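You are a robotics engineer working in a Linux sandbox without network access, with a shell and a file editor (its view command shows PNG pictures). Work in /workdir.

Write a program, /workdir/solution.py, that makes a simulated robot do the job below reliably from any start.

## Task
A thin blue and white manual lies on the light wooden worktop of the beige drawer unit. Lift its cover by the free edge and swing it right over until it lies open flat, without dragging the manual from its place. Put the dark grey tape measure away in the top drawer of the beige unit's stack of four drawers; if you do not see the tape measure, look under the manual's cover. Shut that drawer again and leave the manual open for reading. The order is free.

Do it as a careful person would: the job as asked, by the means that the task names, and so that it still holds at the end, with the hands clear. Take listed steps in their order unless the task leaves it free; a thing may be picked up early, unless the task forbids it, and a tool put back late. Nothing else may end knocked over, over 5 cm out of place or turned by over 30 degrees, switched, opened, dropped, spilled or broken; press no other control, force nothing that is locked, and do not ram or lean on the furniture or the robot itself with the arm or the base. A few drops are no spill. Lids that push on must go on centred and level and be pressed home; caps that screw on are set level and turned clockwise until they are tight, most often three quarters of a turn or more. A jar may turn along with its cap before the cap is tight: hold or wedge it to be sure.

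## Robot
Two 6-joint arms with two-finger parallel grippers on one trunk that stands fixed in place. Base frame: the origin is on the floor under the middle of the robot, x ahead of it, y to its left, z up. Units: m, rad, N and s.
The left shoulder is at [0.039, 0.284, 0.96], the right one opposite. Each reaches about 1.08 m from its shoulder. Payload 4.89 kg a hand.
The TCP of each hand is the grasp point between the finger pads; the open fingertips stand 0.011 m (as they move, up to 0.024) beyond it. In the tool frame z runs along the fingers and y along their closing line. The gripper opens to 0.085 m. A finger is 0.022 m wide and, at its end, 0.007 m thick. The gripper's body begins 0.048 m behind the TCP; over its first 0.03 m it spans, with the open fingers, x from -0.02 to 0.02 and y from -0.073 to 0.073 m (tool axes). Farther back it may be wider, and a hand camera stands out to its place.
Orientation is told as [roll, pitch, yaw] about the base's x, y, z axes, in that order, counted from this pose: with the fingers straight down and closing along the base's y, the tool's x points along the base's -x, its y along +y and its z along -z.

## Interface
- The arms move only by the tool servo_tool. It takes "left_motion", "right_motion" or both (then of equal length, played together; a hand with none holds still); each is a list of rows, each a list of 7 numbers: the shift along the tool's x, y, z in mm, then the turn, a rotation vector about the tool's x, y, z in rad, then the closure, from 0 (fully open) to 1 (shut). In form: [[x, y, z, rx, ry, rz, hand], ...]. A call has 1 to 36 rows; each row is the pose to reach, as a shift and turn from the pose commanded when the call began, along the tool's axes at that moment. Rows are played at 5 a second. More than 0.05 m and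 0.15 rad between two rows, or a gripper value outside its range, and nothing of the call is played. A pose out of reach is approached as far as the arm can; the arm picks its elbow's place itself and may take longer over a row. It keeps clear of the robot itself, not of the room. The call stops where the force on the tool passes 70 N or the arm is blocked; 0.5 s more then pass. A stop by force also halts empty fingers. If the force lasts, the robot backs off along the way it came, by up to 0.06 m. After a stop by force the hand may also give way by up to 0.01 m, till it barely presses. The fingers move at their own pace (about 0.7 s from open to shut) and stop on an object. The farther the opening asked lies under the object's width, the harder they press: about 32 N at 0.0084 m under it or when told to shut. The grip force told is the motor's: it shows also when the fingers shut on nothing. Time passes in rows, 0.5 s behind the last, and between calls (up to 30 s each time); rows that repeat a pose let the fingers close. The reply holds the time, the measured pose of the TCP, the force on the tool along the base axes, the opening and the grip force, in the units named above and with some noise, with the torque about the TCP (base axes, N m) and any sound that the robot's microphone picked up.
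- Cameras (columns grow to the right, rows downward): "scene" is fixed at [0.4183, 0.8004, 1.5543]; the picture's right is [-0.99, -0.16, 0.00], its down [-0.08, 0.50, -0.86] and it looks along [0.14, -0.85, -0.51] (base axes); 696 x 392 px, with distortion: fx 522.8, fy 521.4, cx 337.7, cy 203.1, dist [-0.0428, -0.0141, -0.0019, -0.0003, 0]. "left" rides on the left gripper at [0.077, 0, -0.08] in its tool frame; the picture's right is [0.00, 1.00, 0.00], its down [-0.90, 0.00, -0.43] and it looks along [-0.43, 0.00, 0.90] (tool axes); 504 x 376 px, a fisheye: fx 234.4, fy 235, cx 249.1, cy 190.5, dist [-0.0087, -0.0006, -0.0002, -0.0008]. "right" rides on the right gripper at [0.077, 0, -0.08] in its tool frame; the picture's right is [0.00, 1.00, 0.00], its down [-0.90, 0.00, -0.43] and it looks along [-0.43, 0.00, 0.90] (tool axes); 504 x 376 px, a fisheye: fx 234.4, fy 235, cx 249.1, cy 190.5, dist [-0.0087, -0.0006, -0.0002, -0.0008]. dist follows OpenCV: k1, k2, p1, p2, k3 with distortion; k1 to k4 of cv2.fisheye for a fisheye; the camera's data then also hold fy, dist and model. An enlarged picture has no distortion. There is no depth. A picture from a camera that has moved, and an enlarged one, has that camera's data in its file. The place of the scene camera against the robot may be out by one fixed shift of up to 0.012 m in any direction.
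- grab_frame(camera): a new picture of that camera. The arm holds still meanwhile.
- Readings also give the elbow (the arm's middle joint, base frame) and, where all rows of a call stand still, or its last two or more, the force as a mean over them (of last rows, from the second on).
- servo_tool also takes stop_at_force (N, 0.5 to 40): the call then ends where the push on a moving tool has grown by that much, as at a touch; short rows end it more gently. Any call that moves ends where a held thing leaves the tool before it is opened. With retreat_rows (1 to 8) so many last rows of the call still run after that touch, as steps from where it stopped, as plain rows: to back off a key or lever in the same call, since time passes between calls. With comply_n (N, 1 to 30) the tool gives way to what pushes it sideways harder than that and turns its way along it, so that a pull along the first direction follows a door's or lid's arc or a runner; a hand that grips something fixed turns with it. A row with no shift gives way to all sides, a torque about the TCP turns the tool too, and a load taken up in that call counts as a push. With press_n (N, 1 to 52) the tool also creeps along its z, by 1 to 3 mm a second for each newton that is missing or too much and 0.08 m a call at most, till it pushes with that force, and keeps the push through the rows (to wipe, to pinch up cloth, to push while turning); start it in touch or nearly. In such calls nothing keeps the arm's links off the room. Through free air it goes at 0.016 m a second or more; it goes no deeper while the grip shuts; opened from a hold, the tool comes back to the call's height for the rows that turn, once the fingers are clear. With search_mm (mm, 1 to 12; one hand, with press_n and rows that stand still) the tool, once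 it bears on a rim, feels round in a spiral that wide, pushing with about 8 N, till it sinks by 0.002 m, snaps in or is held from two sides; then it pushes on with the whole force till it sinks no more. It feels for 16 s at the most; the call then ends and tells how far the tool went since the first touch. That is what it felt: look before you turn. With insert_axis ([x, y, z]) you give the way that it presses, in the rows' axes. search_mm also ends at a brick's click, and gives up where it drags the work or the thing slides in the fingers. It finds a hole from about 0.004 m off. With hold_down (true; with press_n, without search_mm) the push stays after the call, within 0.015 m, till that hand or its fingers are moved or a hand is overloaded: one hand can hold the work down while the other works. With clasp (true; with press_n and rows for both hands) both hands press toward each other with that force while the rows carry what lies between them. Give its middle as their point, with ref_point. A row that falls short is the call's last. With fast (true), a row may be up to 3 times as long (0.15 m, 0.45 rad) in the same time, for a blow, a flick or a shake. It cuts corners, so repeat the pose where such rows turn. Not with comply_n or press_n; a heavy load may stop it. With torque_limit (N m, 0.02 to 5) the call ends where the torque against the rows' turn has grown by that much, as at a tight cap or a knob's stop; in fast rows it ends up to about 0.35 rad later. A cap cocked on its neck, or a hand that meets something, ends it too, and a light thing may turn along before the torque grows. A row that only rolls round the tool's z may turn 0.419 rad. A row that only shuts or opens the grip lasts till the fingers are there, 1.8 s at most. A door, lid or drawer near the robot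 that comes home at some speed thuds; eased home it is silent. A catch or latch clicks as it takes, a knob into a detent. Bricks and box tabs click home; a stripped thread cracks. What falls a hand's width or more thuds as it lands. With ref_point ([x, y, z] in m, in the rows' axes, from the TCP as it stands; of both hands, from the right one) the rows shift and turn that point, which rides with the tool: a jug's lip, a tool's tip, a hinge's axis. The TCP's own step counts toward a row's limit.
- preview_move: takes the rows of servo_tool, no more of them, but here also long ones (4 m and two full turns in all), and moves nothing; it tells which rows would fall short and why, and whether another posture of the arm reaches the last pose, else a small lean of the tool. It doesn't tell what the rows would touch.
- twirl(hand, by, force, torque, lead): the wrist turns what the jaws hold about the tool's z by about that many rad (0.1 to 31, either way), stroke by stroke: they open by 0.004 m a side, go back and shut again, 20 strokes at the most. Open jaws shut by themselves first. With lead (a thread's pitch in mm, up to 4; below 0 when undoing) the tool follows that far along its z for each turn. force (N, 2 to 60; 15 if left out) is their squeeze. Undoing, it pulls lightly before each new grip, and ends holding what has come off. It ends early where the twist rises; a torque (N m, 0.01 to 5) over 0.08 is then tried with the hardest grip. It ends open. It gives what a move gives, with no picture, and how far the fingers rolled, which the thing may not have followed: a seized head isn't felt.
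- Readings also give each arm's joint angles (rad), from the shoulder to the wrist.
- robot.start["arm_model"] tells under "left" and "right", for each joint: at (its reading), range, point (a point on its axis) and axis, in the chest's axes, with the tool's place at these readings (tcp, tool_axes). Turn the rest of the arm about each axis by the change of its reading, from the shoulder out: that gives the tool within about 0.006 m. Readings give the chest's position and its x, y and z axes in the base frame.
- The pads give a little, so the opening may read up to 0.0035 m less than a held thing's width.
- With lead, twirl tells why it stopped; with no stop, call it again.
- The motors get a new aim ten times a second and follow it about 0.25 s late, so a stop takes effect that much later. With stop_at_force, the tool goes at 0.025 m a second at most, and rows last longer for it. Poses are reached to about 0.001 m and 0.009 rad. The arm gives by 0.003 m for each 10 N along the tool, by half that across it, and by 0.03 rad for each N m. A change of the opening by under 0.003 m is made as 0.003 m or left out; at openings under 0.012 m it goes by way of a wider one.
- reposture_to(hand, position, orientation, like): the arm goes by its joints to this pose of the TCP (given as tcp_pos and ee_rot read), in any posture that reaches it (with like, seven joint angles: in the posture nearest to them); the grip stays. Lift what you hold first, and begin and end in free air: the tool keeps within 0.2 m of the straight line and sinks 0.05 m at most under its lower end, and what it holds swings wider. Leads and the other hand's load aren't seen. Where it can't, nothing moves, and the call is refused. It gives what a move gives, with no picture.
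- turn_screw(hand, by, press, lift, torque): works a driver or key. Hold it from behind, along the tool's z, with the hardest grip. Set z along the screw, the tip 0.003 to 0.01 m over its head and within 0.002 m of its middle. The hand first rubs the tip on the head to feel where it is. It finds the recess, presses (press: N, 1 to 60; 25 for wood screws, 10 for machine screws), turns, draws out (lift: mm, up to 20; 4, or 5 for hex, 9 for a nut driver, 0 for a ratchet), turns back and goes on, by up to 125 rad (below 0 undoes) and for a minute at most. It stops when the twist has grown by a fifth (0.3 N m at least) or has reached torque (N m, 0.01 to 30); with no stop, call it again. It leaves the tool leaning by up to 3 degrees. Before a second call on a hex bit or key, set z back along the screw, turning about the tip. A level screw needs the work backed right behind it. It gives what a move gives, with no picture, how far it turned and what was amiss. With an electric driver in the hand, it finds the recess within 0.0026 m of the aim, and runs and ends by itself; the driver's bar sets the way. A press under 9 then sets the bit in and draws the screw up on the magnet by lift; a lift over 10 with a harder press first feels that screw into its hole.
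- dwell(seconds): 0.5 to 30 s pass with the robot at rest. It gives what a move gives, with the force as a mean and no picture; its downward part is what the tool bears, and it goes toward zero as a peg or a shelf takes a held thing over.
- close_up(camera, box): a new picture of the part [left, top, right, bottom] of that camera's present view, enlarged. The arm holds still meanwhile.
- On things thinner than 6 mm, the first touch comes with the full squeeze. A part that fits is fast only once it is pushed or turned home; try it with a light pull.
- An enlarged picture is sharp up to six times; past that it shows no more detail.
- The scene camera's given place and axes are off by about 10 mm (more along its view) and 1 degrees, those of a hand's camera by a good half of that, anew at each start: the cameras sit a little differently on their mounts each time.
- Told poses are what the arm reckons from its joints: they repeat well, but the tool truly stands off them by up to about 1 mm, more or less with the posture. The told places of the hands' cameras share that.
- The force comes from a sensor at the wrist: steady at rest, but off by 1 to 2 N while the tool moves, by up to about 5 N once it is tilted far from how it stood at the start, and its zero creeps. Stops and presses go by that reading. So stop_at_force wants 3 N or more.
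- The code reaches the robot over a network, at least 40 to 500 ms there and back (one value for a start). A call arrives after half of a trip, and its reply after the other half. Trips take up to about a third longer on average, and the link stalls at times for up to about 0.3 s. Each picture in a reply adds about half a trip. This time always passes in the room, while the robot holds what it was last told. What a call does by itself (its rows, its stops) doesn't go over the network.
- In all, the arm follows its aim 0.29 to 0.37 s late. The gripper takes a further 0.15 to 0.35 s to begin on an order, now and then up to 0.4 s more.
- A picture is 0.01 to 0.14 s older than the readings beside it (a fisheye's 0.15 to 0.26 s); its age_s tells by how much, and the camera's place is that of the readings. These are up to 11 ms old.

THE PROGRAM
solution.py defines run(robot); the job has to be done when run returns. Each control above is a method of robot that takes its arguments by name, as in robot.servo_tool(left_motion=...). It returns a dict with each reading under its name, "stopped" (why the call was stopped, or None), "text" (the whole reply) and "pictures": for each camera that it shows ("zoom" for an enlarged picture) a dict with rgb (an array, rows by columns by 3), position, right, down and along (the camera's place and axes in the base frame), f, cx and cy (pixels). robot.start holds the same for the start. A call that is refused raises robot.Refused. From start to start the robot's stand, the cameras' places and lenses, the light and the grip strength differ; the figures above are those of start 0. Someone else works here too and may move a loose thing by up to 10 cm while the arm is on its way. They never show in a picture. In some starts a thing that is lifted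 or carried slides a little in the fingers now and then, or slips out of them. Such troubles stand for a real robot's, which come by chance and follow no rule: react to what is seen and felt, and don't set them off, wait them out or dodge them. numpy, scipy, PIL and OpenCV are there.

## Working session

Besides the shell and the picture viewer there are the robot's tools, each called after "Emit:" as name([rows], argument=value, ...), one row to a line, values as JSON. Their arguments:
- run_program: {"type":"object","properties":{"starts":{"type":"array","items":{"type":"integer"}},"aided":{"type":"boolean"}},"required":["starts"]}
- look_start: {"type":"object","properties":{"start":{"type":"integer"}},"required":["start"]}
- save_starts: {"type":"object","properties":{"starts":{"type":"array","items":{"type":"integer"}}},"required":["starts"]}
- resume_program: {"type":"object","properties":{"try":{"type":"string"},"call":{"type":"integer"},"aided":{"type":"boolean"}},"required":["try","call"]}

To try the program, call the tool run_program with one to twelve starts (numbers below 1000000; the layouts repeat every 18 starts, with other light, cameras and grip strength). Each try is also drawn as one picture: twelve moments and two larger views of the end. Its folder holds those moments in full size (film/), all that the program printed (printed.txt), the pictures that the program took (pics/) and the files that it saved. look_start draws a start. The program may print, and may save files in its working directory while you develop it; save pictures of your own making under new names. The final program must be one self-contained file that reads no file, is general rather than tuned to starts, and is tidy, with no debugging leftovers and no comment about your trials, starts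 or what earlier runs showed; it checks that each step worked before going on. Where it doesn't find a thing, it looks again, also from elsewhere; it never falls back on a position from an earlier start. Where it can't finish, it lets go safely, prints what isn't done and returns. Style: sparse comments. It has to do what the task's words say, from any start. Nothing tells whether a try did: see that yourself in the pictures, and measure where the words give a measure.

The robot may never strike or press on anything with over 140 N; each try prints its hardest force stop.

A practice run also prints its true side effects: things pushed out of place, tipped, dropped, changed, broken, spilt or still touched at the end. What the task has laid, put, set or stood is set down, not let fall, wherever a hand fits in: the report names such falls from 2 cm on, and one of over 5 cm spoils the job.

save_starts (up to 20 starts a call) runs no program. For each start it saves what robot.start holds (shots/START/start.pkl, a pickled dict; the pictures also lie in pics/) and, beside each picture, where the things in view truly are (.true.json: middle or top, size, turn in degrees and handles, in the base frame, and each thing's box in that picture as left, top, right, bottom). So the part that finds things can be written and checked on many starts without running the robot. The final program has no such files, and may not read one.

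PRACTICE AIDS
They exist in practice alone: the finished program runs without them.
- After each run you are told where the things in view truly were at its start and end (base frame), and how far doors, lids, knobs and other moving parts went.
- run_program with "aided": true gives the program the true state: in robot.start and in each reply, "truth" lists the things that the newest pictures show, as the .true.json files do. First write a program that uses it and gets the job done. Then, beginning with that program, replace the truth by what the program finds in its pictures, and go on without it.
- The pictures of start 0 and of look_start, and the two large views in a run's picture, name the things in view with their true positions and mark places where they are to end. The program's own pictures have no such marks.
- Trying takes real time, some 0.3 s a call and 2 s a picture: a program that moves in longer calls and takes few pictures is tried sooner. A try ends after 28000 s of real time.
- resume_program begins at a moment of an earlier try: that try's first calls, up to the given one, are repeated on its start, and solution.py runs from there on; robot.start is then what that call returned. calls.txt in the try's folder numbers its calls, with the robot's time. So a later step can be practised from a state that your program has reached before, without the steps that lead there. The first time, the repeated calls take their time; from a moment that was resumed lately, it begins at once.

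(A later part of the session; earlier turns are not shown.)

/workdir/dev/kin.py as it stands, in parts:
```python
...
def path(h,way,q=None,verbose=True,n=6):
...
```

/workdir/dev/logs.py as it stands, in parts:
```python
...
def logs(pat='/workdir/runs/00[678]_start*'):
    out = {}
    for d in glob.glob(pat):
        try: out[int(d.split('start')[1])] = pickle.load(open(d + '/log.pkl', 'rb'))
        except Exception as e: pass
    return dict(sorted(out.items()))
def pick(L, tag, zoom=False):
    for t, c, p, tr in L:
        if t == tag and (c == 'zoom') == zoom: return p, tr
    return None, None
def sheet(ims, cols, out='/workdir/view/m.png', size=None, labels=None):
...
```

View /workdir/view/m.png

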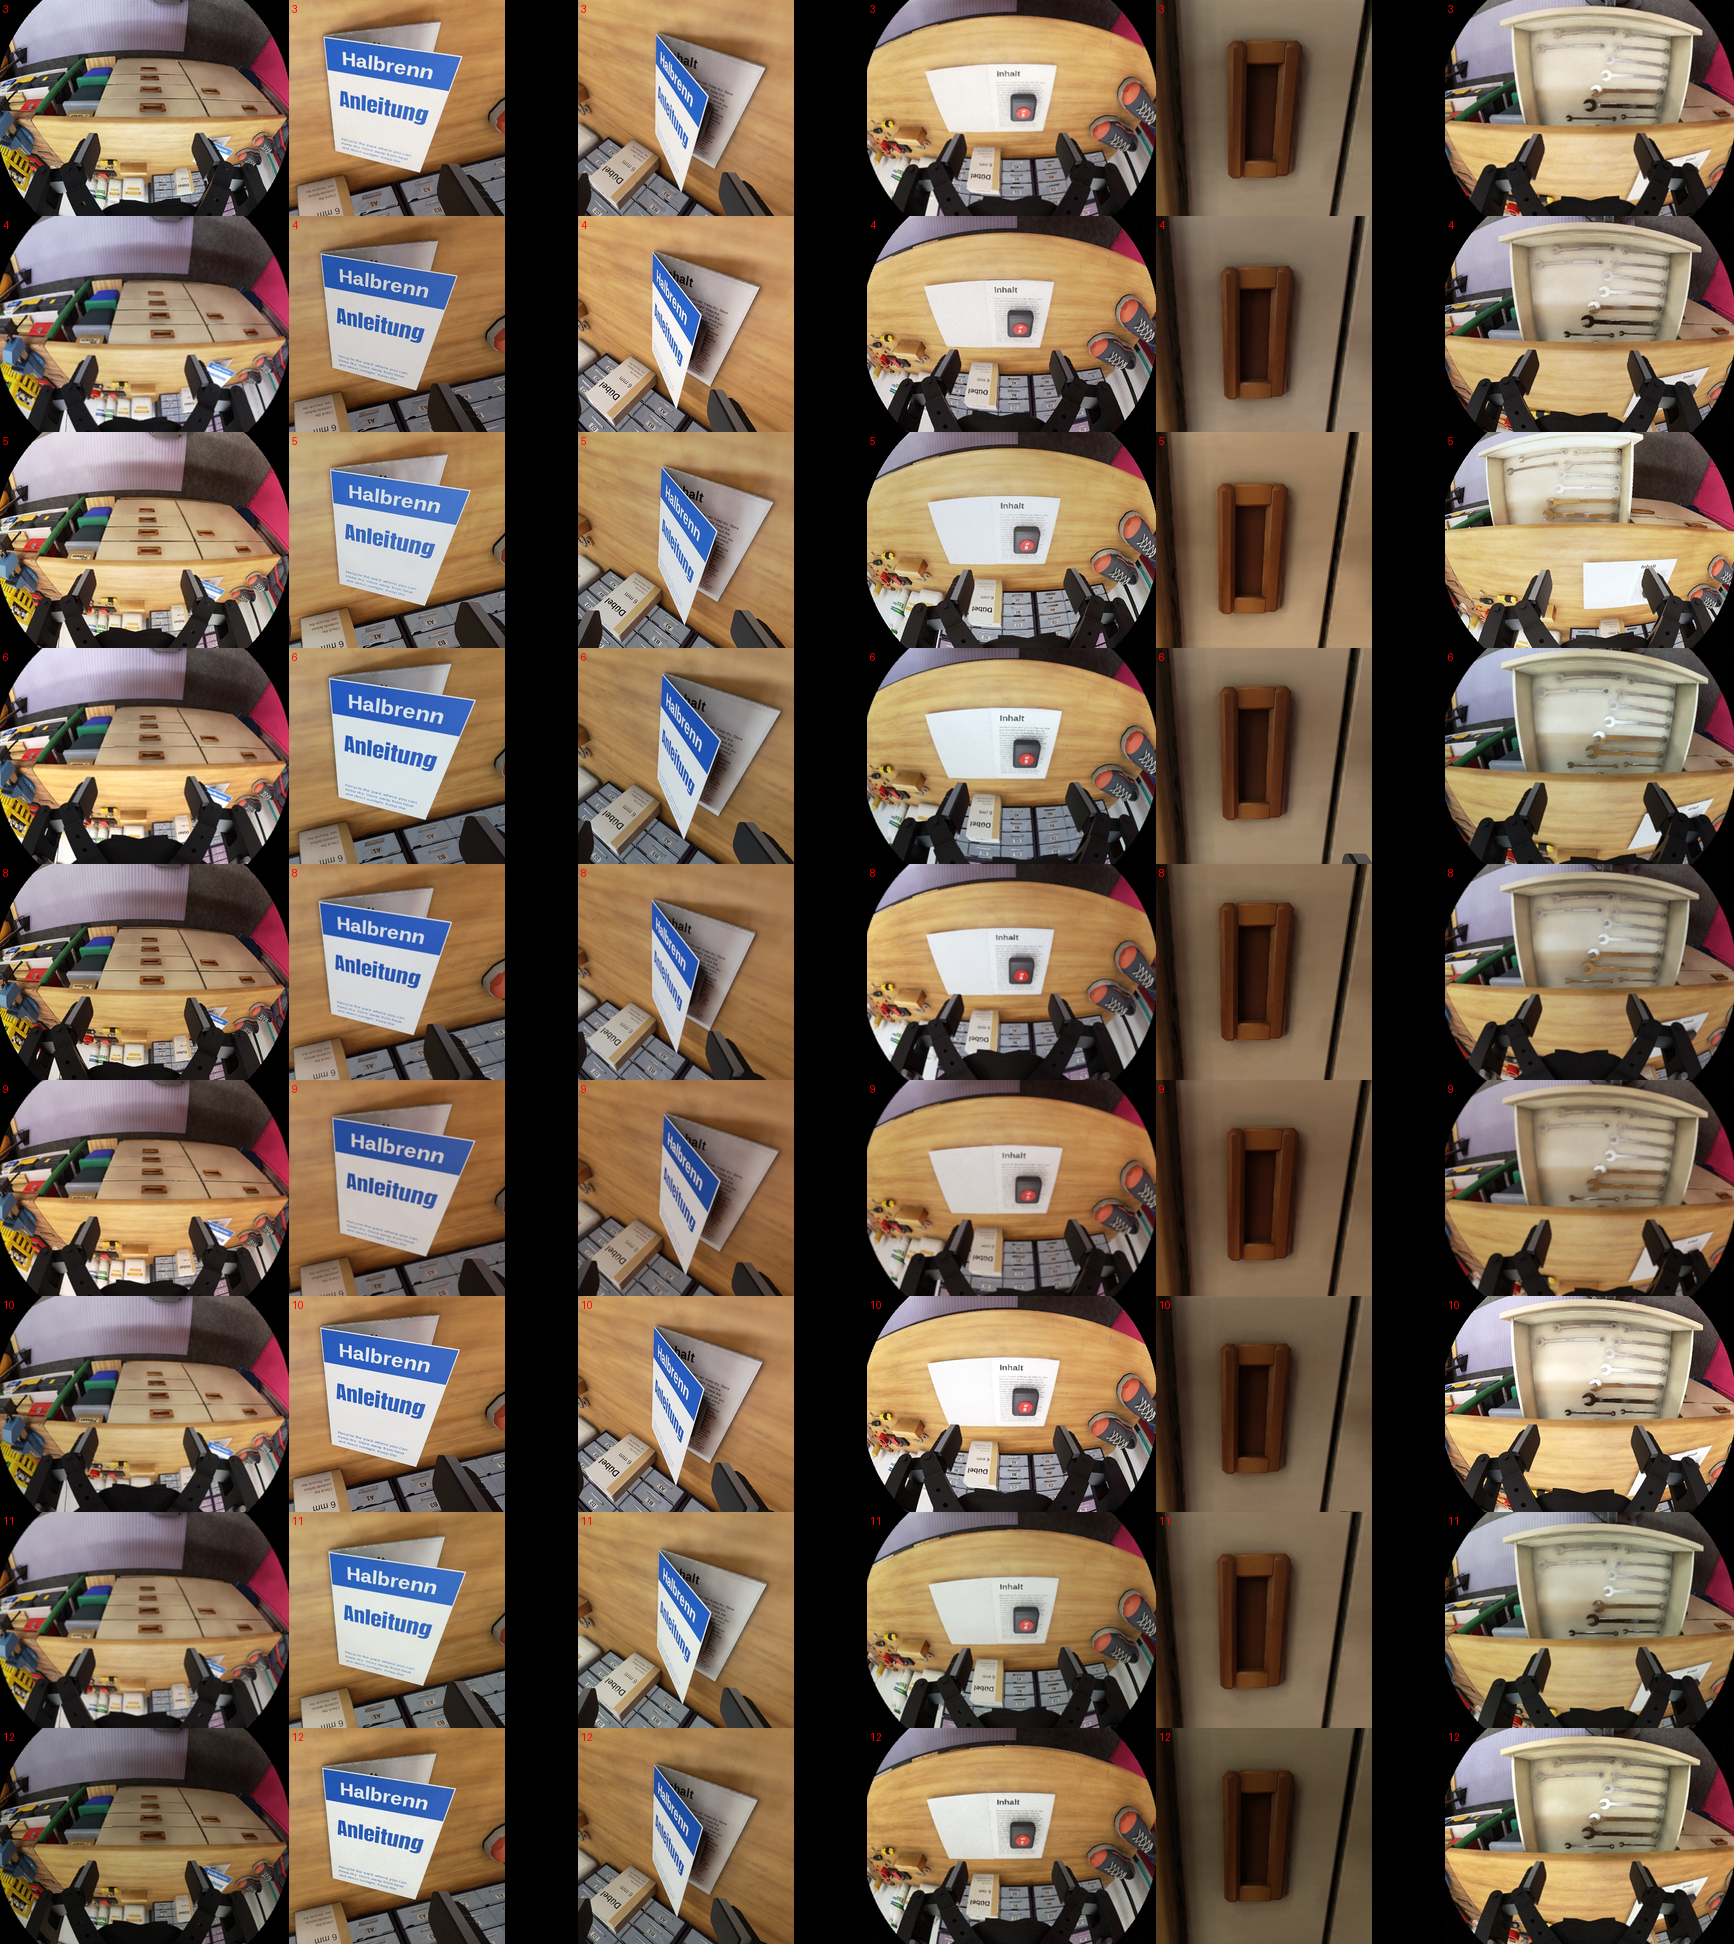

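```bash
cd /workdir; ls; ls dev runs view 2>/dev/null; cat dev/base.py; cat dev/aided.py
```

```text
dev
pics
runs
shots
solution.py
start0
view
dev:
aided.py
base.py
cam.py
kin.py
logs.py
mont.py
t1.py
t2.py

runs:
002_start0
003_start0
004_start0
005_start0
006_start0
006_start1
006_start2
007_start3
007_start4
008_start10
008_start11
008_start12
008_start5
008_start6
008_start7
008_start8
008_start9

view:
g0.png
g12.png
g16.png
g4.png
g8.png
m.png
import numpy as np, cv2, pickle
from scipy.spatial.transform import Rotation as Rot
DOWN = np.diag([-1.0, 1.0, -1.0])
def rot(axis, deg):
    return Rot.from_euler(axis, deg, degrees=True).as_matrix()
def frame(z, x):
    z = np.array(z, float); z /= np.linalg.norm(z)
    x = np.array(x, float); x = x - z * (x @ z); x /= np.linalg.norm(x)
    return np.column_stack([x, np.cross(z, x), z])
OUT = open('out.txt', 'w')
class Bot:
    def __init__(s, robot):
        s.robot = robot; s.last = robot.start; s.grip = {'left': 0.0, 'right': 0.0}
        for h in s.grip: s.grip[h] = float(np.clip(1 - s.last[h + '_gripper_width'] / 0.085, 0, 1))
    def pose(s, h):
        return np.array(s.last[h + '_tcp_pos']), Rot.from_euler('xyz', s.last[h + '_ee_rot']).as_matrix() @ DOWN
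    def rows(s, h, way, step=0.04, turn=0.12):
        p0, R0 = s.pose(h); p, R = p0, R0; out = []
        for w in way:
            q, Q = np.array(w[0], float), w[1]
            if len(w) > 2: s.grip[h] = w[2]
            rv = Rot.from_matrix(R.T @ Q).as_rotvec()
            n = max(1, int(np.ceil(max(np.linalg.norm(q - p) / step, np.linalg.norm(rv) / turn))))
            for i in range(1, n + 1):
                pi = p + (q - p) * i / n; Ri = R @ Rot.from_rotvec(rv * i / n).as_matrix()
                out.append((pi, Ri, s.grip[h]))
            p, R = q, Q
        return out
    def move(s, h, way, step=0.04, turn=0.12, **kw):
        pts = s.rows(h, way, step, turn)
        for i in range(0, len(pts), 34):
            p0, R0 = s.pose(h)
            rows = [[*(R0.T @ (p - p0) * 1000), *Rot.from_matrix(R0.T @ R).as_rotvec(), g] for p, R, g in pts[i:i + 34]]
            s.last = s.robot.servo_tool(**{h + '_motion': [[float(v) for v in r] for r in rows]}, **kw)
            r = s.last
            print(h, 't', r['t'], 'pos', r[h + '_tcp_pos'], 'aim', pts[i:i+34][-1][0].round(4), 'F', r[h + '_force'], 'w', r[h + '_gripper_width'], 'q', r[h + '_joint angles'], r['stopped'], r.get('heard'), file=OUT, flush=True)
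            if r['stopped']: print(r['text'], r.keys(), file=OUT); break
        return s.last
    def truth(s):
        for t in s.last.get('truth', []): print('   ', t)
def project(p, P):
    d = (np.asarray(P, float) - p['position']) @ np.array([p['right'], p['down'], p['along']]).T
    if p.get('model') == 'fisheye':
        r = np.hypot(d[..., 0], d[..., 1]) + 1e-12; th = np.arctan2(r, d[..., 2]); k = p['dist']
        s = th * (1 + k[0] * th**2 + k[1] * th**4 + k[2] * th**6 + k[3] * th**8) / r
    else: s = 1 / d[..., 2]
    return np.stack([p['cx'] + p['f'] * d[..., 0] * s, p['cy'] + p.get('fy', p['f']) * d[..., 1] * s], -1)
T = {}
LOG = []
def note(r, tag):
    for t in r.get('truth', []):
        o = T.get(t['name'])
        if o and t['name'] in ('manual', 'tape measure') and np.linalg.norm(np.subtract(o['centre'], t['centre'])) > .004:
            print('  MOVED', tag, t['name'], o['centre'], t['centre'], t.get('yaw'), t.get('tilt'))
        T[t['name']] = t
    for c, p in r['pictures'].items():
        LOG.append((tag, c, p, {k: dict(v) for k, v in T.items() if k in ('manual', 'manual cover', 'tape measure', 'beige unit top drawer')}))
def look(b, cam, tag, pts=None):
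    r = b.robot.grab_frame(camera=cam); note(r, tag)
    if pts is not None:
        uv = project(r['pictures'][cam], pts); lo = np.maximum(uv.min(0) - 12, 0); hi = np.minimum(uv.max(0) + 12, [503, 375])
        note(b.robot.close_up(camera=cam, box=[int(v) for v in (*lo, *hi)]), tag)
def box(c, s):
    return np.array(c) + np.array([[i, j, k] for i in (-.5, .5) for j in (-.5, .5) for k in (-.5, .5)]) * s
def run(robot):
    try: job(robot)
    finally: pickle.dump(LOG, open('log.pkl', 'wb')); pass
def job(robot):
    b = Bot(robot); note(robot.start, 'start'); LOG.clear()
    b.move('left', [([.52, .22, 1.2], rot('y', -15) @ DOWN)])
    b.move('right', [([.42, -.2, 1.15], rot('y', -15) @ DOWN)])
    M = lambda: np.array(T['manual cover']['centre'])
    look(b, 'left', 'surveyL', box(M(), [.21, .15, .08])); look(b, 'right', 'surveyR')
    for i, (d, R) in enumerate((([-.12, -.08, .16], rot('x', 15) @ rot('y', -20) @ DOWN), ([-.11, .0, .17], rot('z', -40) @ rot('y', -15) @ DOWN), ([-.10, .08, .14], rot('x', -40) @ rot('y', -25) @ DOWN))):
        b.move('left', [(M() + d, R)]); look(b, 'left', 'cover%d' % i, box(M(), [.21, .15, .08]))
    c = T['manual cover']; ax = np.array(c['axis']); yaw = np.degrees(np.arctan2(ax[1], ax[0])); Z = rot('z', yaw)
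    H = np.array(c['pivot']) - 0.05 * ax; a0 = c['now']
    r = lambda a: Z @ np.array([0, np.cos(np.radians(a)), np.sin(np.radians(a))])
    R = lambda a: Z @ rot('x', a - 90) @ rot('y', -30) @ DOWN
    b.move('left', [(H + .2 * r(a0) + [-.03, 0, 0], R(a0), 0.5)])
    look(b, 'left', 'pregrasp')
    b.move('left', [(H + .146 * r(a0), R(a0), .5)], step=.015)
    look(b, 'left', 'straddle')
    b.move('left', [(H + .146 * r(a0), R(a0), g) for g in (.6, .7, .8, .9, 1, 1, 1)])
    b.move('left', [(H + .146 * r(a), R(a), 1) for a in np.linspace(a0, 120, 22)])
    look(b, 'left', 'top')
    Q = R(120)
    b.move('left', [(H + .142 * r(120) + Q[:, 1] * .0425 * (1 - g), Q, g) for g in np.linspace(.9, 0, 9)] + [(H + .143 * r(a) + Q[:, 1] * .0425, Q, 0) for a in np.linspace(120, 173, 14)])
    look(b, 'left', 'low')
    p = H + .143 * r(173) + Q[:, 1] * .0425
    b.move('left', [(p + Z @ [0, -.025, 0], Q, 0)], step=.005)
    b.move('left', [(p + Z @ [-.03, -.025, 0.1], Q, 0), (H + [-.06, .05, .2], rot('y', -15) @ DOWN)])
    look(b, 'left', 'open')
    # drawer
    h = np.array(T['beige unit top drawer']['handles'][0])
    R0 = frame([1, 0, 0], [0, -1, 0]); R1 = frame([1, 0, 0], [0, 1, 0])
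    e = Rot.from_matrix(R1 @ DOWN).as_euler('xyz')
    b.last = robot.reposture_to(hand='right', position=[.5, -.2, 1.05], orientation=[float(v) for v in e], like=[.35, .1, 0, 2.1, .7, -1.9, -1.57])
    b.move('right', [(h + [-.16, 0, 0], R1)]); look(b, 'right', 'handle0', box(h - [0, 0, .02], [.03, .13, .08]))
    b.move('right', [(h + [-.16, 0, 0], frame([1, 0, 0], [0, 0, 1])), (h + [-.16, 0, 0], R0)]); look(b, 'right', 'handle1', box(h - [0, 0, .02], [.03, .13, .08]))
    b.move('right', [(h + [-.045, 0, 0], R0, .64)])
    b.move('right', [(h + [.02, 0, 0], R0, .64)], stop_at_force=5)
    p, _ = b.pose('right'); p = p - [.0015, 0, 0]
    b.move('right', [(p, R0, 1)] * 3)
    for k in (.004, .008, .012, .016):
        b.move('right', [(p - [k, 0, 0], R0, 1)])
    b.move('right', [(p - [.14, 0, 0], R0, 1)], step=.015)
    p, _ = b.pose('right'); Rt = rot('y', 18) @ R0
    b.move('right', [(p, R0, .64)] * 2 + [(p + [-.003, 0, .005], Rt, .64)])
    b.move('right', [(p + [-.003, 0, .005], Rt, 1)] * 3)
    look(b, 'right', 'regrip')
    p, _ = b.pose('right')
    b.move('right', [(p - [.14, 0, 0], Rt, 1)], step=.015)
    Rp = rot('y', -20) @ DOWN
    b.move('left', [([h[0] - .05, h[1] + .1, 1.1], DOWN), ([h[0] - .1, h[1] - .05, 1.02], DOWN)]); look(b, 'left', 'drawer', box([h[0] - .1, h[1], .713], [.26, .5, 0]))
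    print('   drawer', T['beige unit top drawer']['now'])
    if T['beige unit top drawer']['now'] < .24: return
    for attempt in range(3):
        t = np.array(T['tape measure']['centre']); Rp = rot('z', T['tape measure']['yaw']) @ rot('y', -20) @ DOWN
        b.move('left', [(t + [-.08, 0, .16], Rp, 0)]); look(b, 'left', 'tape0', box(T['tape measure']['centre'], [.12, .12, .03]))
        t = np.array(T['tape measure']['centre']); Rp = rot('z', T['tape measure']['yaw']) @ rot('y', -20) @ DOWN
        b.move('left', [(t + [-.02, 0, .06], Rp, 0)]); look(b, 'left', 'tape1')
        t2 = np.array(T['tape measure']['centre'])
        if np.linalg.norm(t2 - t) > .004: continue
        g = t + [0, 0, .008]
        b.move('left', [(g, Rp, 0)], step=.015)
        look(b, 'left', 'tape2')
        b.move('left', [(g, Rp, 1)] * 3)
        b.move('left', [(g + [0, 0, .025], Rp, 1)], step=.01)
        look(b, 'left', 'lifted')
        Rq = rot('y', -20) @ DOWN; s = np.array([h[0] + .17 - .28, h[1] - .12, g[2] + .025])
        rr = b.move('left', [([h[0] + .06, h[1] - .02, s[2]], Rq, 1), (s, Rq, 1), (s * [1, 1, 0] + [0, 0, .77], Rq, 1)], step=.025)
        if rr['stopped'] or rr['left_gripper_width'] < .03:
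            look(b, 'left', 'lost'); p, Q = b.pose('left'); b.move('left', [(p + [0, 0, .1], Q, 0)]); look(b, 'left', 'lost2')
            print('   LOST', T['tape measure'])
            if T['tape measure']['centre'][2] > .85: continue
            break
        b.move('left', [(s * [1, 1, 0] + [0, 0, .72], Rq, 1)], stop_at_force=4)
        p, _ = b.pose('left')
        b.move('left', [(p, Rq, .1)] * 3 + [(p + [0, 0, .2], Rq, .1)])
        break
    b.move('left', [([h[0] - .1, h[1] - .05, 1.02], DOWN, 0)]); look(b, 'left', 'placed')
    b.move('left', [([.6, .2, 1.15], DOWN, 0)])
    p, _ = b.pose('right')
    b.move('right', [([h[0] - .06, p[1], p[2]], Rt, 1)], step=.02)
    b.move('right', [([h[0] + .0, p[1], p[2]], Rt, 1)], stop_at_force=25)
    p, _ = b.pose('right')
    b.move('right', [(p, Rt, .64)] * 2 + [(p - [.12, 0, 0], Rt, .64)])
    look(b, 'right', 'shut')
```

```bash
cd /workdir; cat dev/cam.py dev/logs.py dev/kin.py dev/mont.py; nproc; free -g; python3 -c "import cv2, scipy, numpy; print(cv2.__version__, scipy.__version__, numpy.__version__)"
```

```text
import numpy as np, cv2, json
from PIL import Image
def load(path):
    p = json.load(open(path.replace('.png', '.json')))
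    for k in ('position', 'right', 'down', 'along', 'dist'):
        if k in p: p[k] = np.array(p[k], float)
    p['rgb'] = np.array(Image.open(path).convert('RGB'))
    return p
def project(p, P):
    d = (np.asarray(P, float) - p['position']) @ np.array([p['right'], p['down'], p['along']]).T
    if p.get('model') == 'fisheye':
        r = np.hypot(d[..., 0], d[..., 1]) + 1e-12; th = np.arctan2(r, d[..., 2]); k = p['dist']
        s = th * (1 + k[0] * th**2 + k[1] * th**4 + k[2] * th**6 + k[3] * th**8) / r
    else: s = 1 / d[..., 2]
    return np.stack([p['cx'] + p['f'] * d[..., 0] * s, p['cy'] + p.get('fy', p['f']) * d[..., 1] * s], -1)
def ortho(p, o, u, v, w, h, res):
    a, b = np.meshgrid(np.arange(int(w / res)) * res, np.arange(int(h / res)) * res)
    uv = project(p, np.array(o) + a[..., None] * np.array(u) + b[..., None] * np.array(v)).astype(np.float32)
    return cv2.remap(p['rgb'], uv[..., 0], uv[..., 1], cv2.INTER_CUBIC)
import pickle, glob, numpy as np
from PIL import Image, ImageDraw
def logs(pat='/workdir/runs/00[678]_start*'):
    out = {}
    for d in glob.glob(pat):
        try: out[int(d.split('start')[1])] = pickle.load(open(d + '/log.pkl', 'rb'))
        except Exception as e: pass
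    return dict(sorted(out.items()))
def pick(L, tag, zoom=False):
    for t, c, p, tr in L:
        if t == tag and (c == 'zoom') == zoom: return p, tr
    return None, None
def sheet(ims, cols, out='/workdir/view/m.png', size=None, labels=None):
    ims = [Image.fromarray(np.ascontiguousarray(i)).convert('RGB') for i in ims]
    if size:
        ims = [i.resize((int(i.width * min(size[0] / i.width, size[1] / i.height)), int(i.height * min(size[0] / i.width, size[1] / i.height))), Image.LANCZOS) for i in ims]
    w = max(i.width for i in ims); h = max(i.height for i in ims)
    W = Image.new('RGB', (w * cols, h * ((len(ims) + cols - 1) // cols)))
    for k, i in enumerate(ims):
        W.paste(i, (k % cols * w, k // cols * h))
        if labels: ImageDraw.Draw(W).text((k % cols * w + 3, k // cols * h + 3), str(labels[k]), fill='red')
    W.save(out)
import numpy as np, pickle
from scipy.spatial.transform import Rotation as Rot
from scipy.optimize import least_squares
M = pickle.load(open('/workdir/shots/0/start.pkl','rb'))['arm_model']
IDX=[0,1,3,4,5,6]
def fk(h,q,pts=False):
    m=M[h]; R=np.eye(3); t=np.zeros(3); P=[]
    for i,qi in zip(IDX,q):
        a=np.array(m['axis'][i]); a=a/np.linalg.norm(a); p=np.array(m['point'][i])
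        P.append(R@p+t+[0,0,.96])
        Ri=Rot.from_rotvec(a*(qi-m['at'][i])).as_matrix()
        t=t+R@(p-Ri@p); R=R@Ri
    p=R@np.array(m['tcp'])+t+[0,0,.96]; Q=R@np.array(m['tool_axes']).T
    return (p,Q,np.array(P)) if pts else (p,Q)
def home(h): return np.array(M[h]['at'])[IDX]
def ik(h,p,R,q0):
    rg=np.array(M[h]['range'])[IDX]
    def f(q):
        a,B=fk(h,q); return np.r_[a-p,0.3*Rot.from_matrix(R.T@B).as_rotvec()]
    r=least_squares(f,np.clip(q0,rg[:,0]+1e-4,rg[:,1]-1e-4),bounds=(rg[:,0],rg[:,1]))
    return r.x,np.linalg.norm(r.fun)
def path(h,way,q=None,verbose=True,n=6):
    q=home(h) if q is None else q
    p,R=fk(h,q); worst=0
    for w,W in way:
        w=np.array(w,float); rv=Rot.from_matrix(R.T@W).as_rotvec(); big=0
        for i in range(1,n+1):
            qn,e=ik(h,p+(w-p)*i/n,R@Rot.from_rotvec(rv*i/n).as_matrix(),q); big=max(big,np.abs(qn-q).max()); q=qn; worst=max(worst,e)
        p,R=w,W
        if verbose:
            P=fk(h,q,True)[2]
            print(w.round(3),'err %.4f'%e,'q',q.round(2),'dq %.2f'%big,'elbow',P[2].round(2),'w1',P[3].round(2),'w2',P[4].round(2),'w3',P[5].round(2))
    return q,worst
import sys
from PIL import Image, ImageDraw
out=sys.argv[1]; cols=int(sys.argv[2]); fs=sys.argv[3:]
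ims=[Image.open(f).convert('RGB') for f in fs]
w=max(i.width for i in ims); h=max(i.height for i in ims)
W=Image.new('RGB',(w*cols,h*((len(ims)+cols-1)//cols)))
for k,(i,f) in enumerate(zip(ims,fs)):
    W.paste(i,(k%cols*w,k//cols*h)); ImageDraw.Draw(W).text((k%cols*w+3,k//cols*h+3),'/'.join(f.split('/')[-3:]),fill='red')
W.save(out)
2
               total        used        free      shared  buff/cache   available
Mem:               3           0           3           0           0           3
Swap:              0           0           0
4.12.0 1.16.1 2.3.5
```

```bash
cd /workdir; cat > /tmp/a.py <<'E'
import sys; sys.path.insert(0,'dev')
from logs import *
L=logs()
for s in (3,4):
    for t,c,p,tr in L[s]:
        print(s,t,c,p['rgb'].shape,round(p['f'],1), np.round(p['position'],3))
    print(pick(L[s],'cover0')[1])
ims=[];lab=[]
for s in (3,4,5,6):
    for t,z in (('surveyL',False),('surveyL',True),('cover0',True),('cover1',True),('cover2',True)):
        ims.append(pick(L[s],t,z)[0]['rgb']);lab.append(f'{s} {t}')
sheet(ims,5,size=(400,400),labels=lab)
E
python3 /tmp/a.py; cat shots/0/pics/*left.true.json | head -c 3000
```

```text
3 surveyL left (376, 504, 3) 234.4 [0.425 0.221 1.257]
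3 surveyL zoom (504, 504, 3) 1016.0 [0.425 0.221 1.257]
3 surveyR right (376, 504, 3) 234.4 [ 0.324 -0.201  1.207]
3 cover0 left (376, 504, 3) 234.4 [0.662 0.047 1.131]
3 cover0 zoom (504, 504, 3) 531.3 [0.662 0.047 1.131]
3 cover1 left (376, 504, 3) 234.4 [0.697 0.202 1.151]
3 cover1 zoom (504, 504, 3) 413.3 [0.697 0.201 1.151]
3 cover2 left (376, 504, 3) 234.4 [0.677 0.246 1.095]
3 cover2 zoom (504, 504, 3) 421.0 [0.677 0.246 1.095]
3 pregrasp left (376, 504, 3) 234.4 [0.694 0.27  1.007]
3 straddle left (376, 504, 3) 234.4 [0.724 0.226 0.979]
3 top left (376, 504, 3) 234.4 [ 0.723 -0.013  1.038]
3 low left (376, 504, 3) 234.4 [ 0.725 -0.043  0.946]
3 open left (376, 504, 3) 234.4 [0.675 0.128 1.14 ]
3 handle0 right (376, 504, 3) 234.4 [ 0.449 -0.083  0.786]
3 handle0 zoom (504, 504, 3) 748.6 [ 0.449 -0.083  0.786]
3 handle1 right (376, 504, 3) 234.4 [ 0.45  -0.238  0.788]
3 handle1 zoom (504, 504, 3) 749.8 [ 0.45  -0.238  0.788]
3 regrip right (376, 504, 3) 234.4 [ 0.454 -0.236  0.818]
3 drawer left (376, 504, 3) 234.4 [ 0.514 -0.21   1.1  ]
3 drawer zoom (504, 504, 3) 279.5 [ 0.514 -0.209  1.1  ]
3 tape0 left (376, 504, 3) 234.4 [0.709 0.157 1.106]
3 tape0 zoom (504, 504, 3) 741.7 [0.709 0.157 1.106]
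3 tape1 left (376, 504, 3) 234.4 [0.769 0.156 1.007]
3 tape2 left (376, 504, 3) 234.4 [0.788 0.156 0.956]
3 lifted left (376, 504, 3) 234.4 [0.789 0.156 0.98 ]
3 placed left (376, 504, 3) 234.4 [ 0.514 -0.21   1.1  ]
3 shut right (376, 504, 3) 234.4 [ 0.475 -0.236  0.819]
{'manual cover': {'name': 'manual cover', 'centre': [0.88, 0.139, 0.924], 'handles': [[0.88, 0.199, 0.963]], 'moves': 'turns', 'axis': [1.0, 0.0, 0.0], 'pivot': [0.88, 0.076, 0.884], 'now': 32.7, 'shut_open': [0.0, 178.0]}, 'beige unit top drawer': {'name': 'beige unit top drawer', 'centre': [0.902, -0.161, 0.742], 'handles': [[0.691, -0.16, 0.787]], 'moves': 'slides', 'axis': [-1.0, 0.0, 0.0], 'now': 0.0, 'shut_open': [0.0, 0.4]}, 'tape measure': {'name': 'tape measure', 'centre': [0.888, 0.155, 0.899], 'size': [0.085, 0.06, 0.03], 'yaw': 0.0, 'tilt': 0, 'foot_top_z': [0.884, 0.914]}, 'manual': {'name': 'manual', 'centre': [0.88, 0.15, 0.882], 'size': [0.148, 0.21, 0.004], 'yaw': 90.0, 'tilt': 0, 'foot_top_z': [0.88, 0.884]}}
4 surveyL left (376, 504, 3) 234.4 [0.424 0.221 1.257]
4 surveyL zoom (504, 504, 3) 1105.3 [0.425 0.221 1.257]
4 surveyR right (376, 504, 3) 234.4 [ 0.324 -0.201  1.208]
4 cover0 left (376, 504, 3) 234.4 [0.712 0.098 1.131]
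4 cover0 zoom (504, 504, 3) 533.2 [0.711 0.098 1.131]
4 cover1 left (376, 504, 3) 234.4 [0.747 0.251 1.151]
4 cover1 zoom (504, 504, 3) 414.4 [0.747 0.251 1.151]
4 cover2 left (376, 504, 3) 234.4 [0.726 0.296 1.094]
4 cover2 zoom (504, 504, 3) 419.1 [0.726 0.296 1.094]
4 pregrasp left (376, 504, 3) 234.4 [0.744 0.321 1.009]
4 straddle left (376, 504, 3) 234.4 [0.774 0.276 0.979]
4 top left (376, 504, 3) 234.4 [0.772 0.039 1.039]
4 low left (376, 504, 3) 234.4 [0.774 0.007 0.948]
4 open left (376, 504, 3) 234.4 [0.724 0.176 1.14 ]
4 handle0 right (376, 504, 3) 234.4 [ 0.501 -0.034  0.788]
4 handle0 zoom (504, 504, 3) 741.1 [ 0.501 -0.034  0.788]
4 handle1 right (376, 504, 3) 234.4 [ 0.5   -0.188  0.787]
4 handle1 zoom (504, 504, 3) 749.8 [ 0.5   -0.188  0.787]
4 regrip right (376, 504, 3) 234.4 [ 0.505 -0.187  0.818]
4 drawer left (376, 504, 3) 234.4 [ 0.564 -0.16   1.098]
4 drawer zoom (504, 504, 3) 279.2 [ 0.564 -0.159  1.098]
4 tape0 left (376, 504, 3) 234.4 [0.759 0.206 1.106]
4 tape0 zoom (504, 504, 3) 742.3 [0.759 0.205 1.107]
4 tape1 left (376, 504, 3) 234.4 [0.818 0.205 1.006]
4 tape2 left (376, 504, 3) 234.4 [0.836 0.205 0.955]
4 lifted left (376, 504, 3) 234.4 [0.837 0.205 0.981]
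4 placed left (376, 504, 3) 234.4 [ 0.563 -0.159  1.099]
4 shut right (376, 504, 3) 234.4 [ 0.527 -0.188  0.819]
{'manual cover': {'name': 'manual cover', 'centre': [0.93, 0.189, 0.924], 'handles': [[0.93, 0.249, 0.963]], 'moves': 'turns', 'axis': [1.0, 0.0, 0.0], 'pivot': [0.93, 0.126, 0.884], 'now': 32.7, 'shut_open': [0.0, 178.0]}, 'beige unit top drawer': {'name': 'beige unit top drawer', 'centre': [0.952, -0.111, 0.742], 'handles': [[0.741, -0.11, 0.787]], 'moves': 'slides', 'axis': [-1.0, 0.0, 0.0], 'now': 0.0, 'shut_open': [0.0, 0.4]}, 'tape measure': {'name': 'tape measure', 'centre': [0.938, 0.205, 0.899], 'size': [0.085, 0.06, 0.03], 'yaw': 0.0, 'tilt': 0, 'foot_top_z': [0.884, 0.914]}, 'manual': {'name': 'manual', 'centre': [0.93, 0.2, 0.882], 'size': [0.148, 0.21, 0.004], 'yaw': 90.0, 'tilt': 0, 'foot_top_z': [0.88, 0.884]}}
{"time_s": 0.0, "things": [{"name": "manual cover", "centre": [0.88, 0.139, 0.924], "handles": [[0.88, 0.199, 0.963]], "moves": "turns", "axis": [1.0, 0.0, 0.0], "pivot": [0.88, 0.076, 0.884], "now": 32.7, "shut_open": [0.0, 178.0], "box": [185, 256, 245, 338]}, {"name": "beige unit top drawer", "centre": [0.902, -0.161, 0.742], "handles": [[0.691, -0.16, 0.787]], "moves": "slides", "axis": [-1.0, 0.0, 0.0], "now": 0.0, "shut_open": [0.0, 0.4], "box": [46, 187, 201, 209]}, {"name": "tape measure", "centre": [0.888, 0.155, 0.899], "size": [0.085, 0.06, 0.03], "yaw": 0.0, "tilt": 0, "foot_top_z": [0.884, 0.914]}]}
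```

View /workdir/view/m.png

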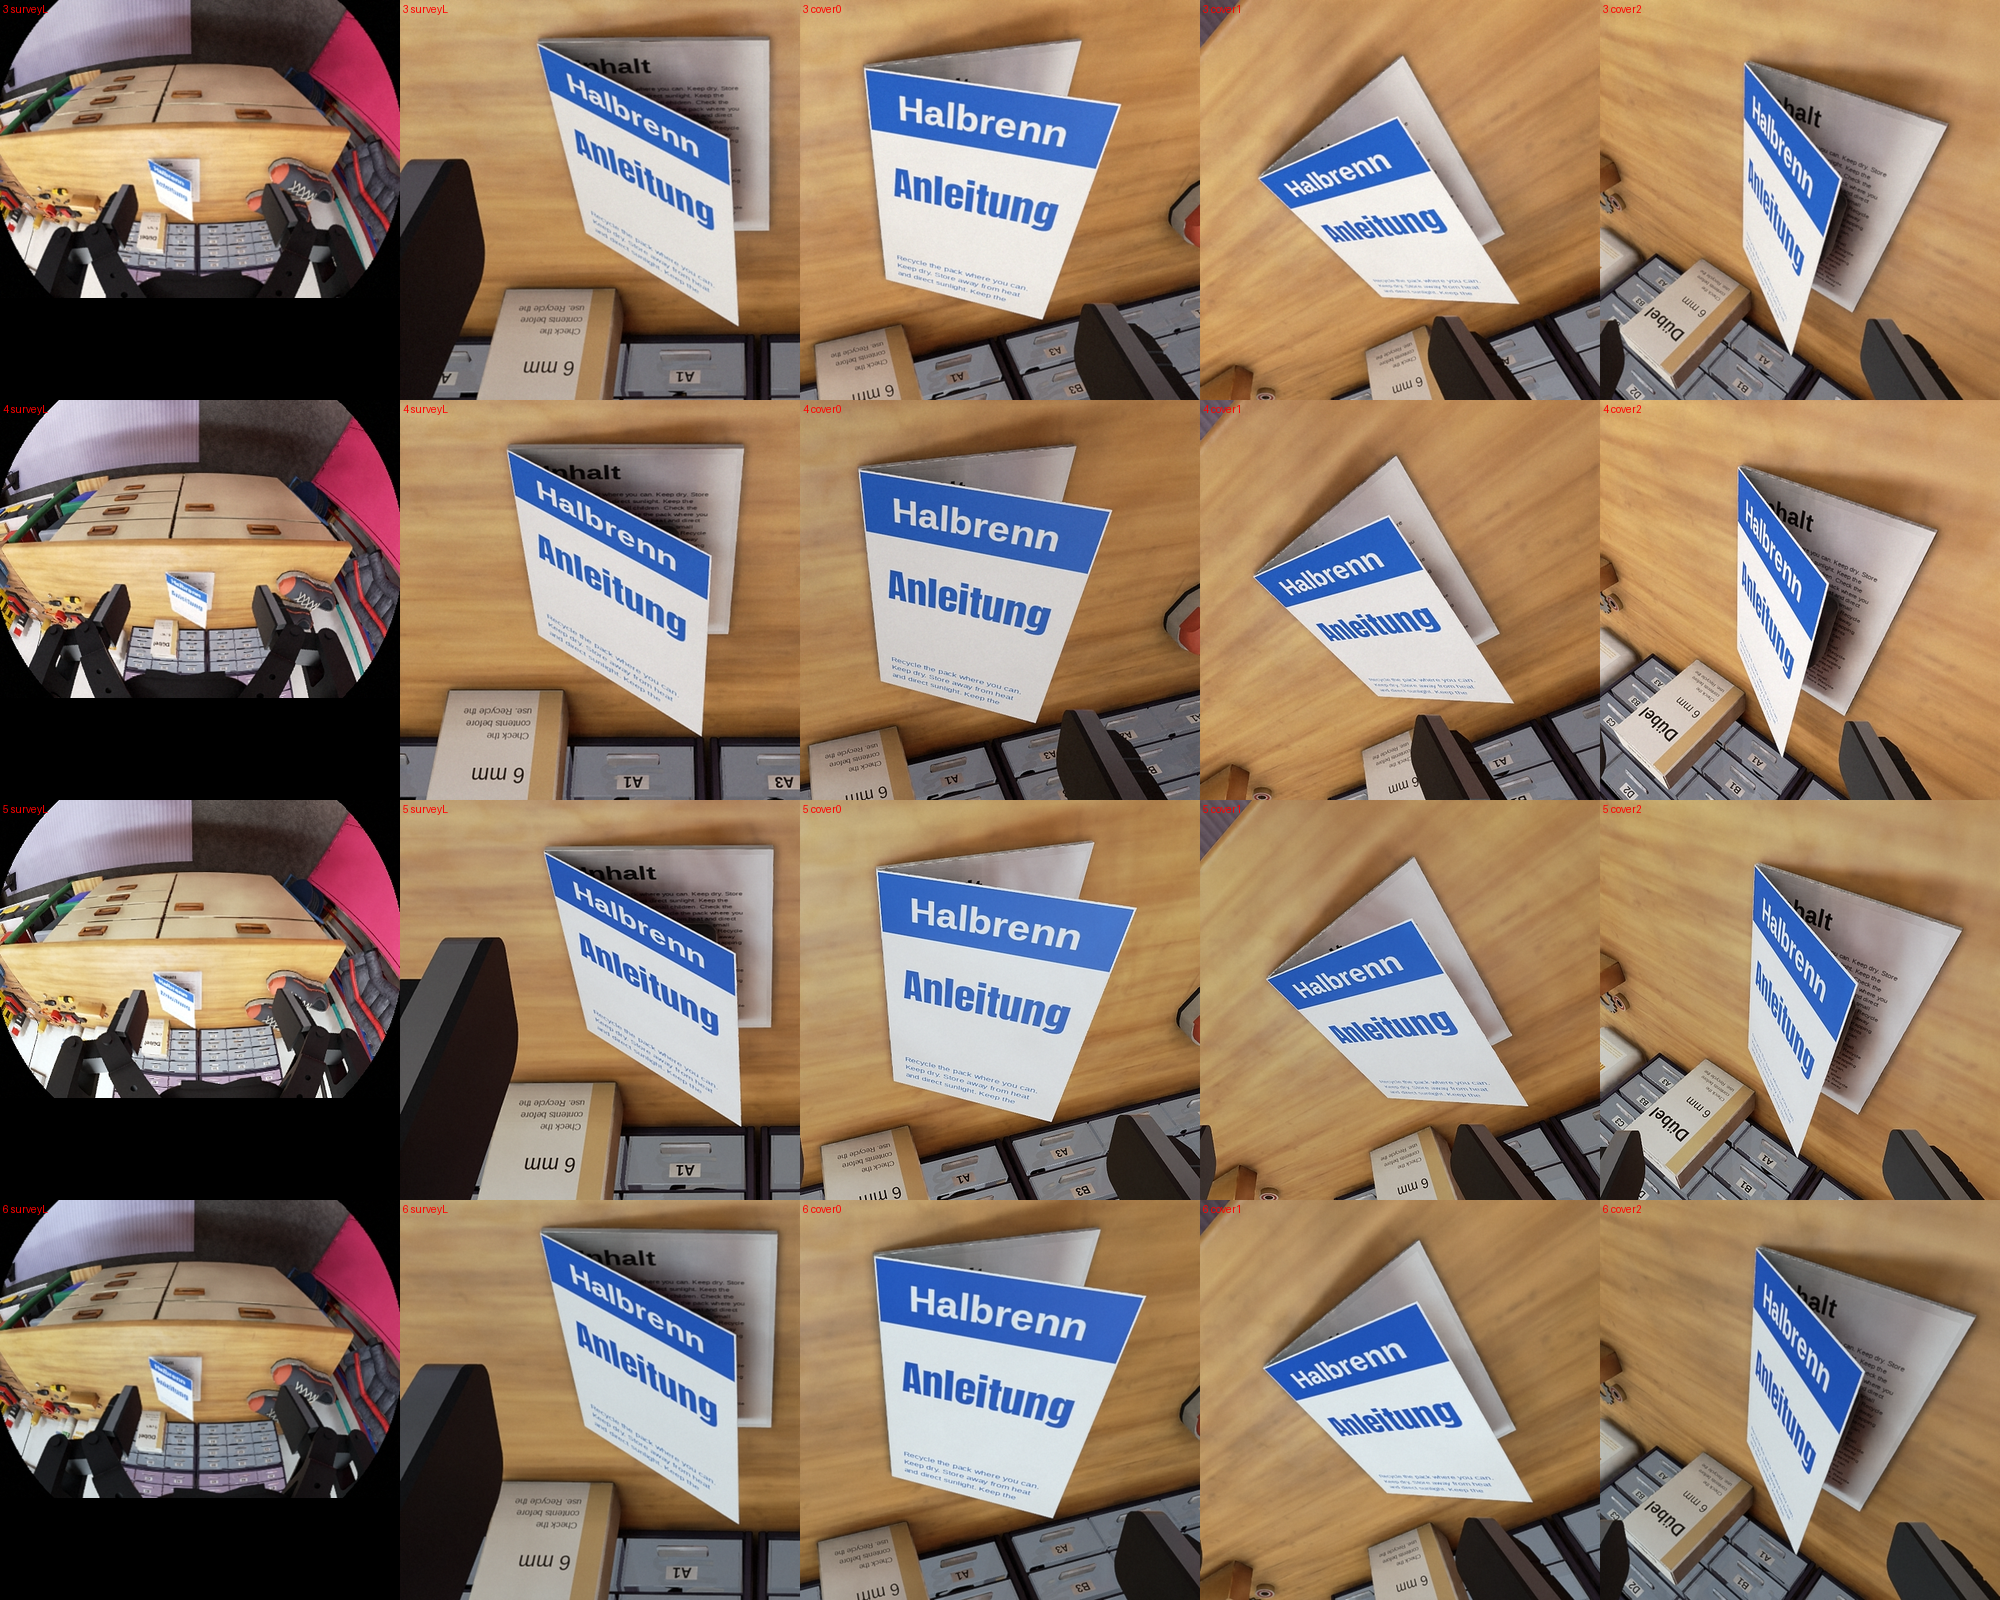

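```bash
cd /workdir; cat > /tmp/a.py <<'E'
import sys; sys.path.insert(0,'dev')
from logs import *
L=logs()
ims=[];lab=[]
for s in (4,):
    for t,z in (('surveyR',False),('handle0',False),('handle0',True),('handle1',True),('open',False),('tape0',True),('tape1',False),('tape2',False),('drawer',False),('drawer',True),('placed',False),('pregrasp',False)):
        ims.append(pick(L[s],t,z)[0]['rgb']);lab.append(f'{s} {t}')
sheet(ims,4,size=(504,420),labels=lab)
E
python3 /tmp/a.py
```

```text
(no output)
```

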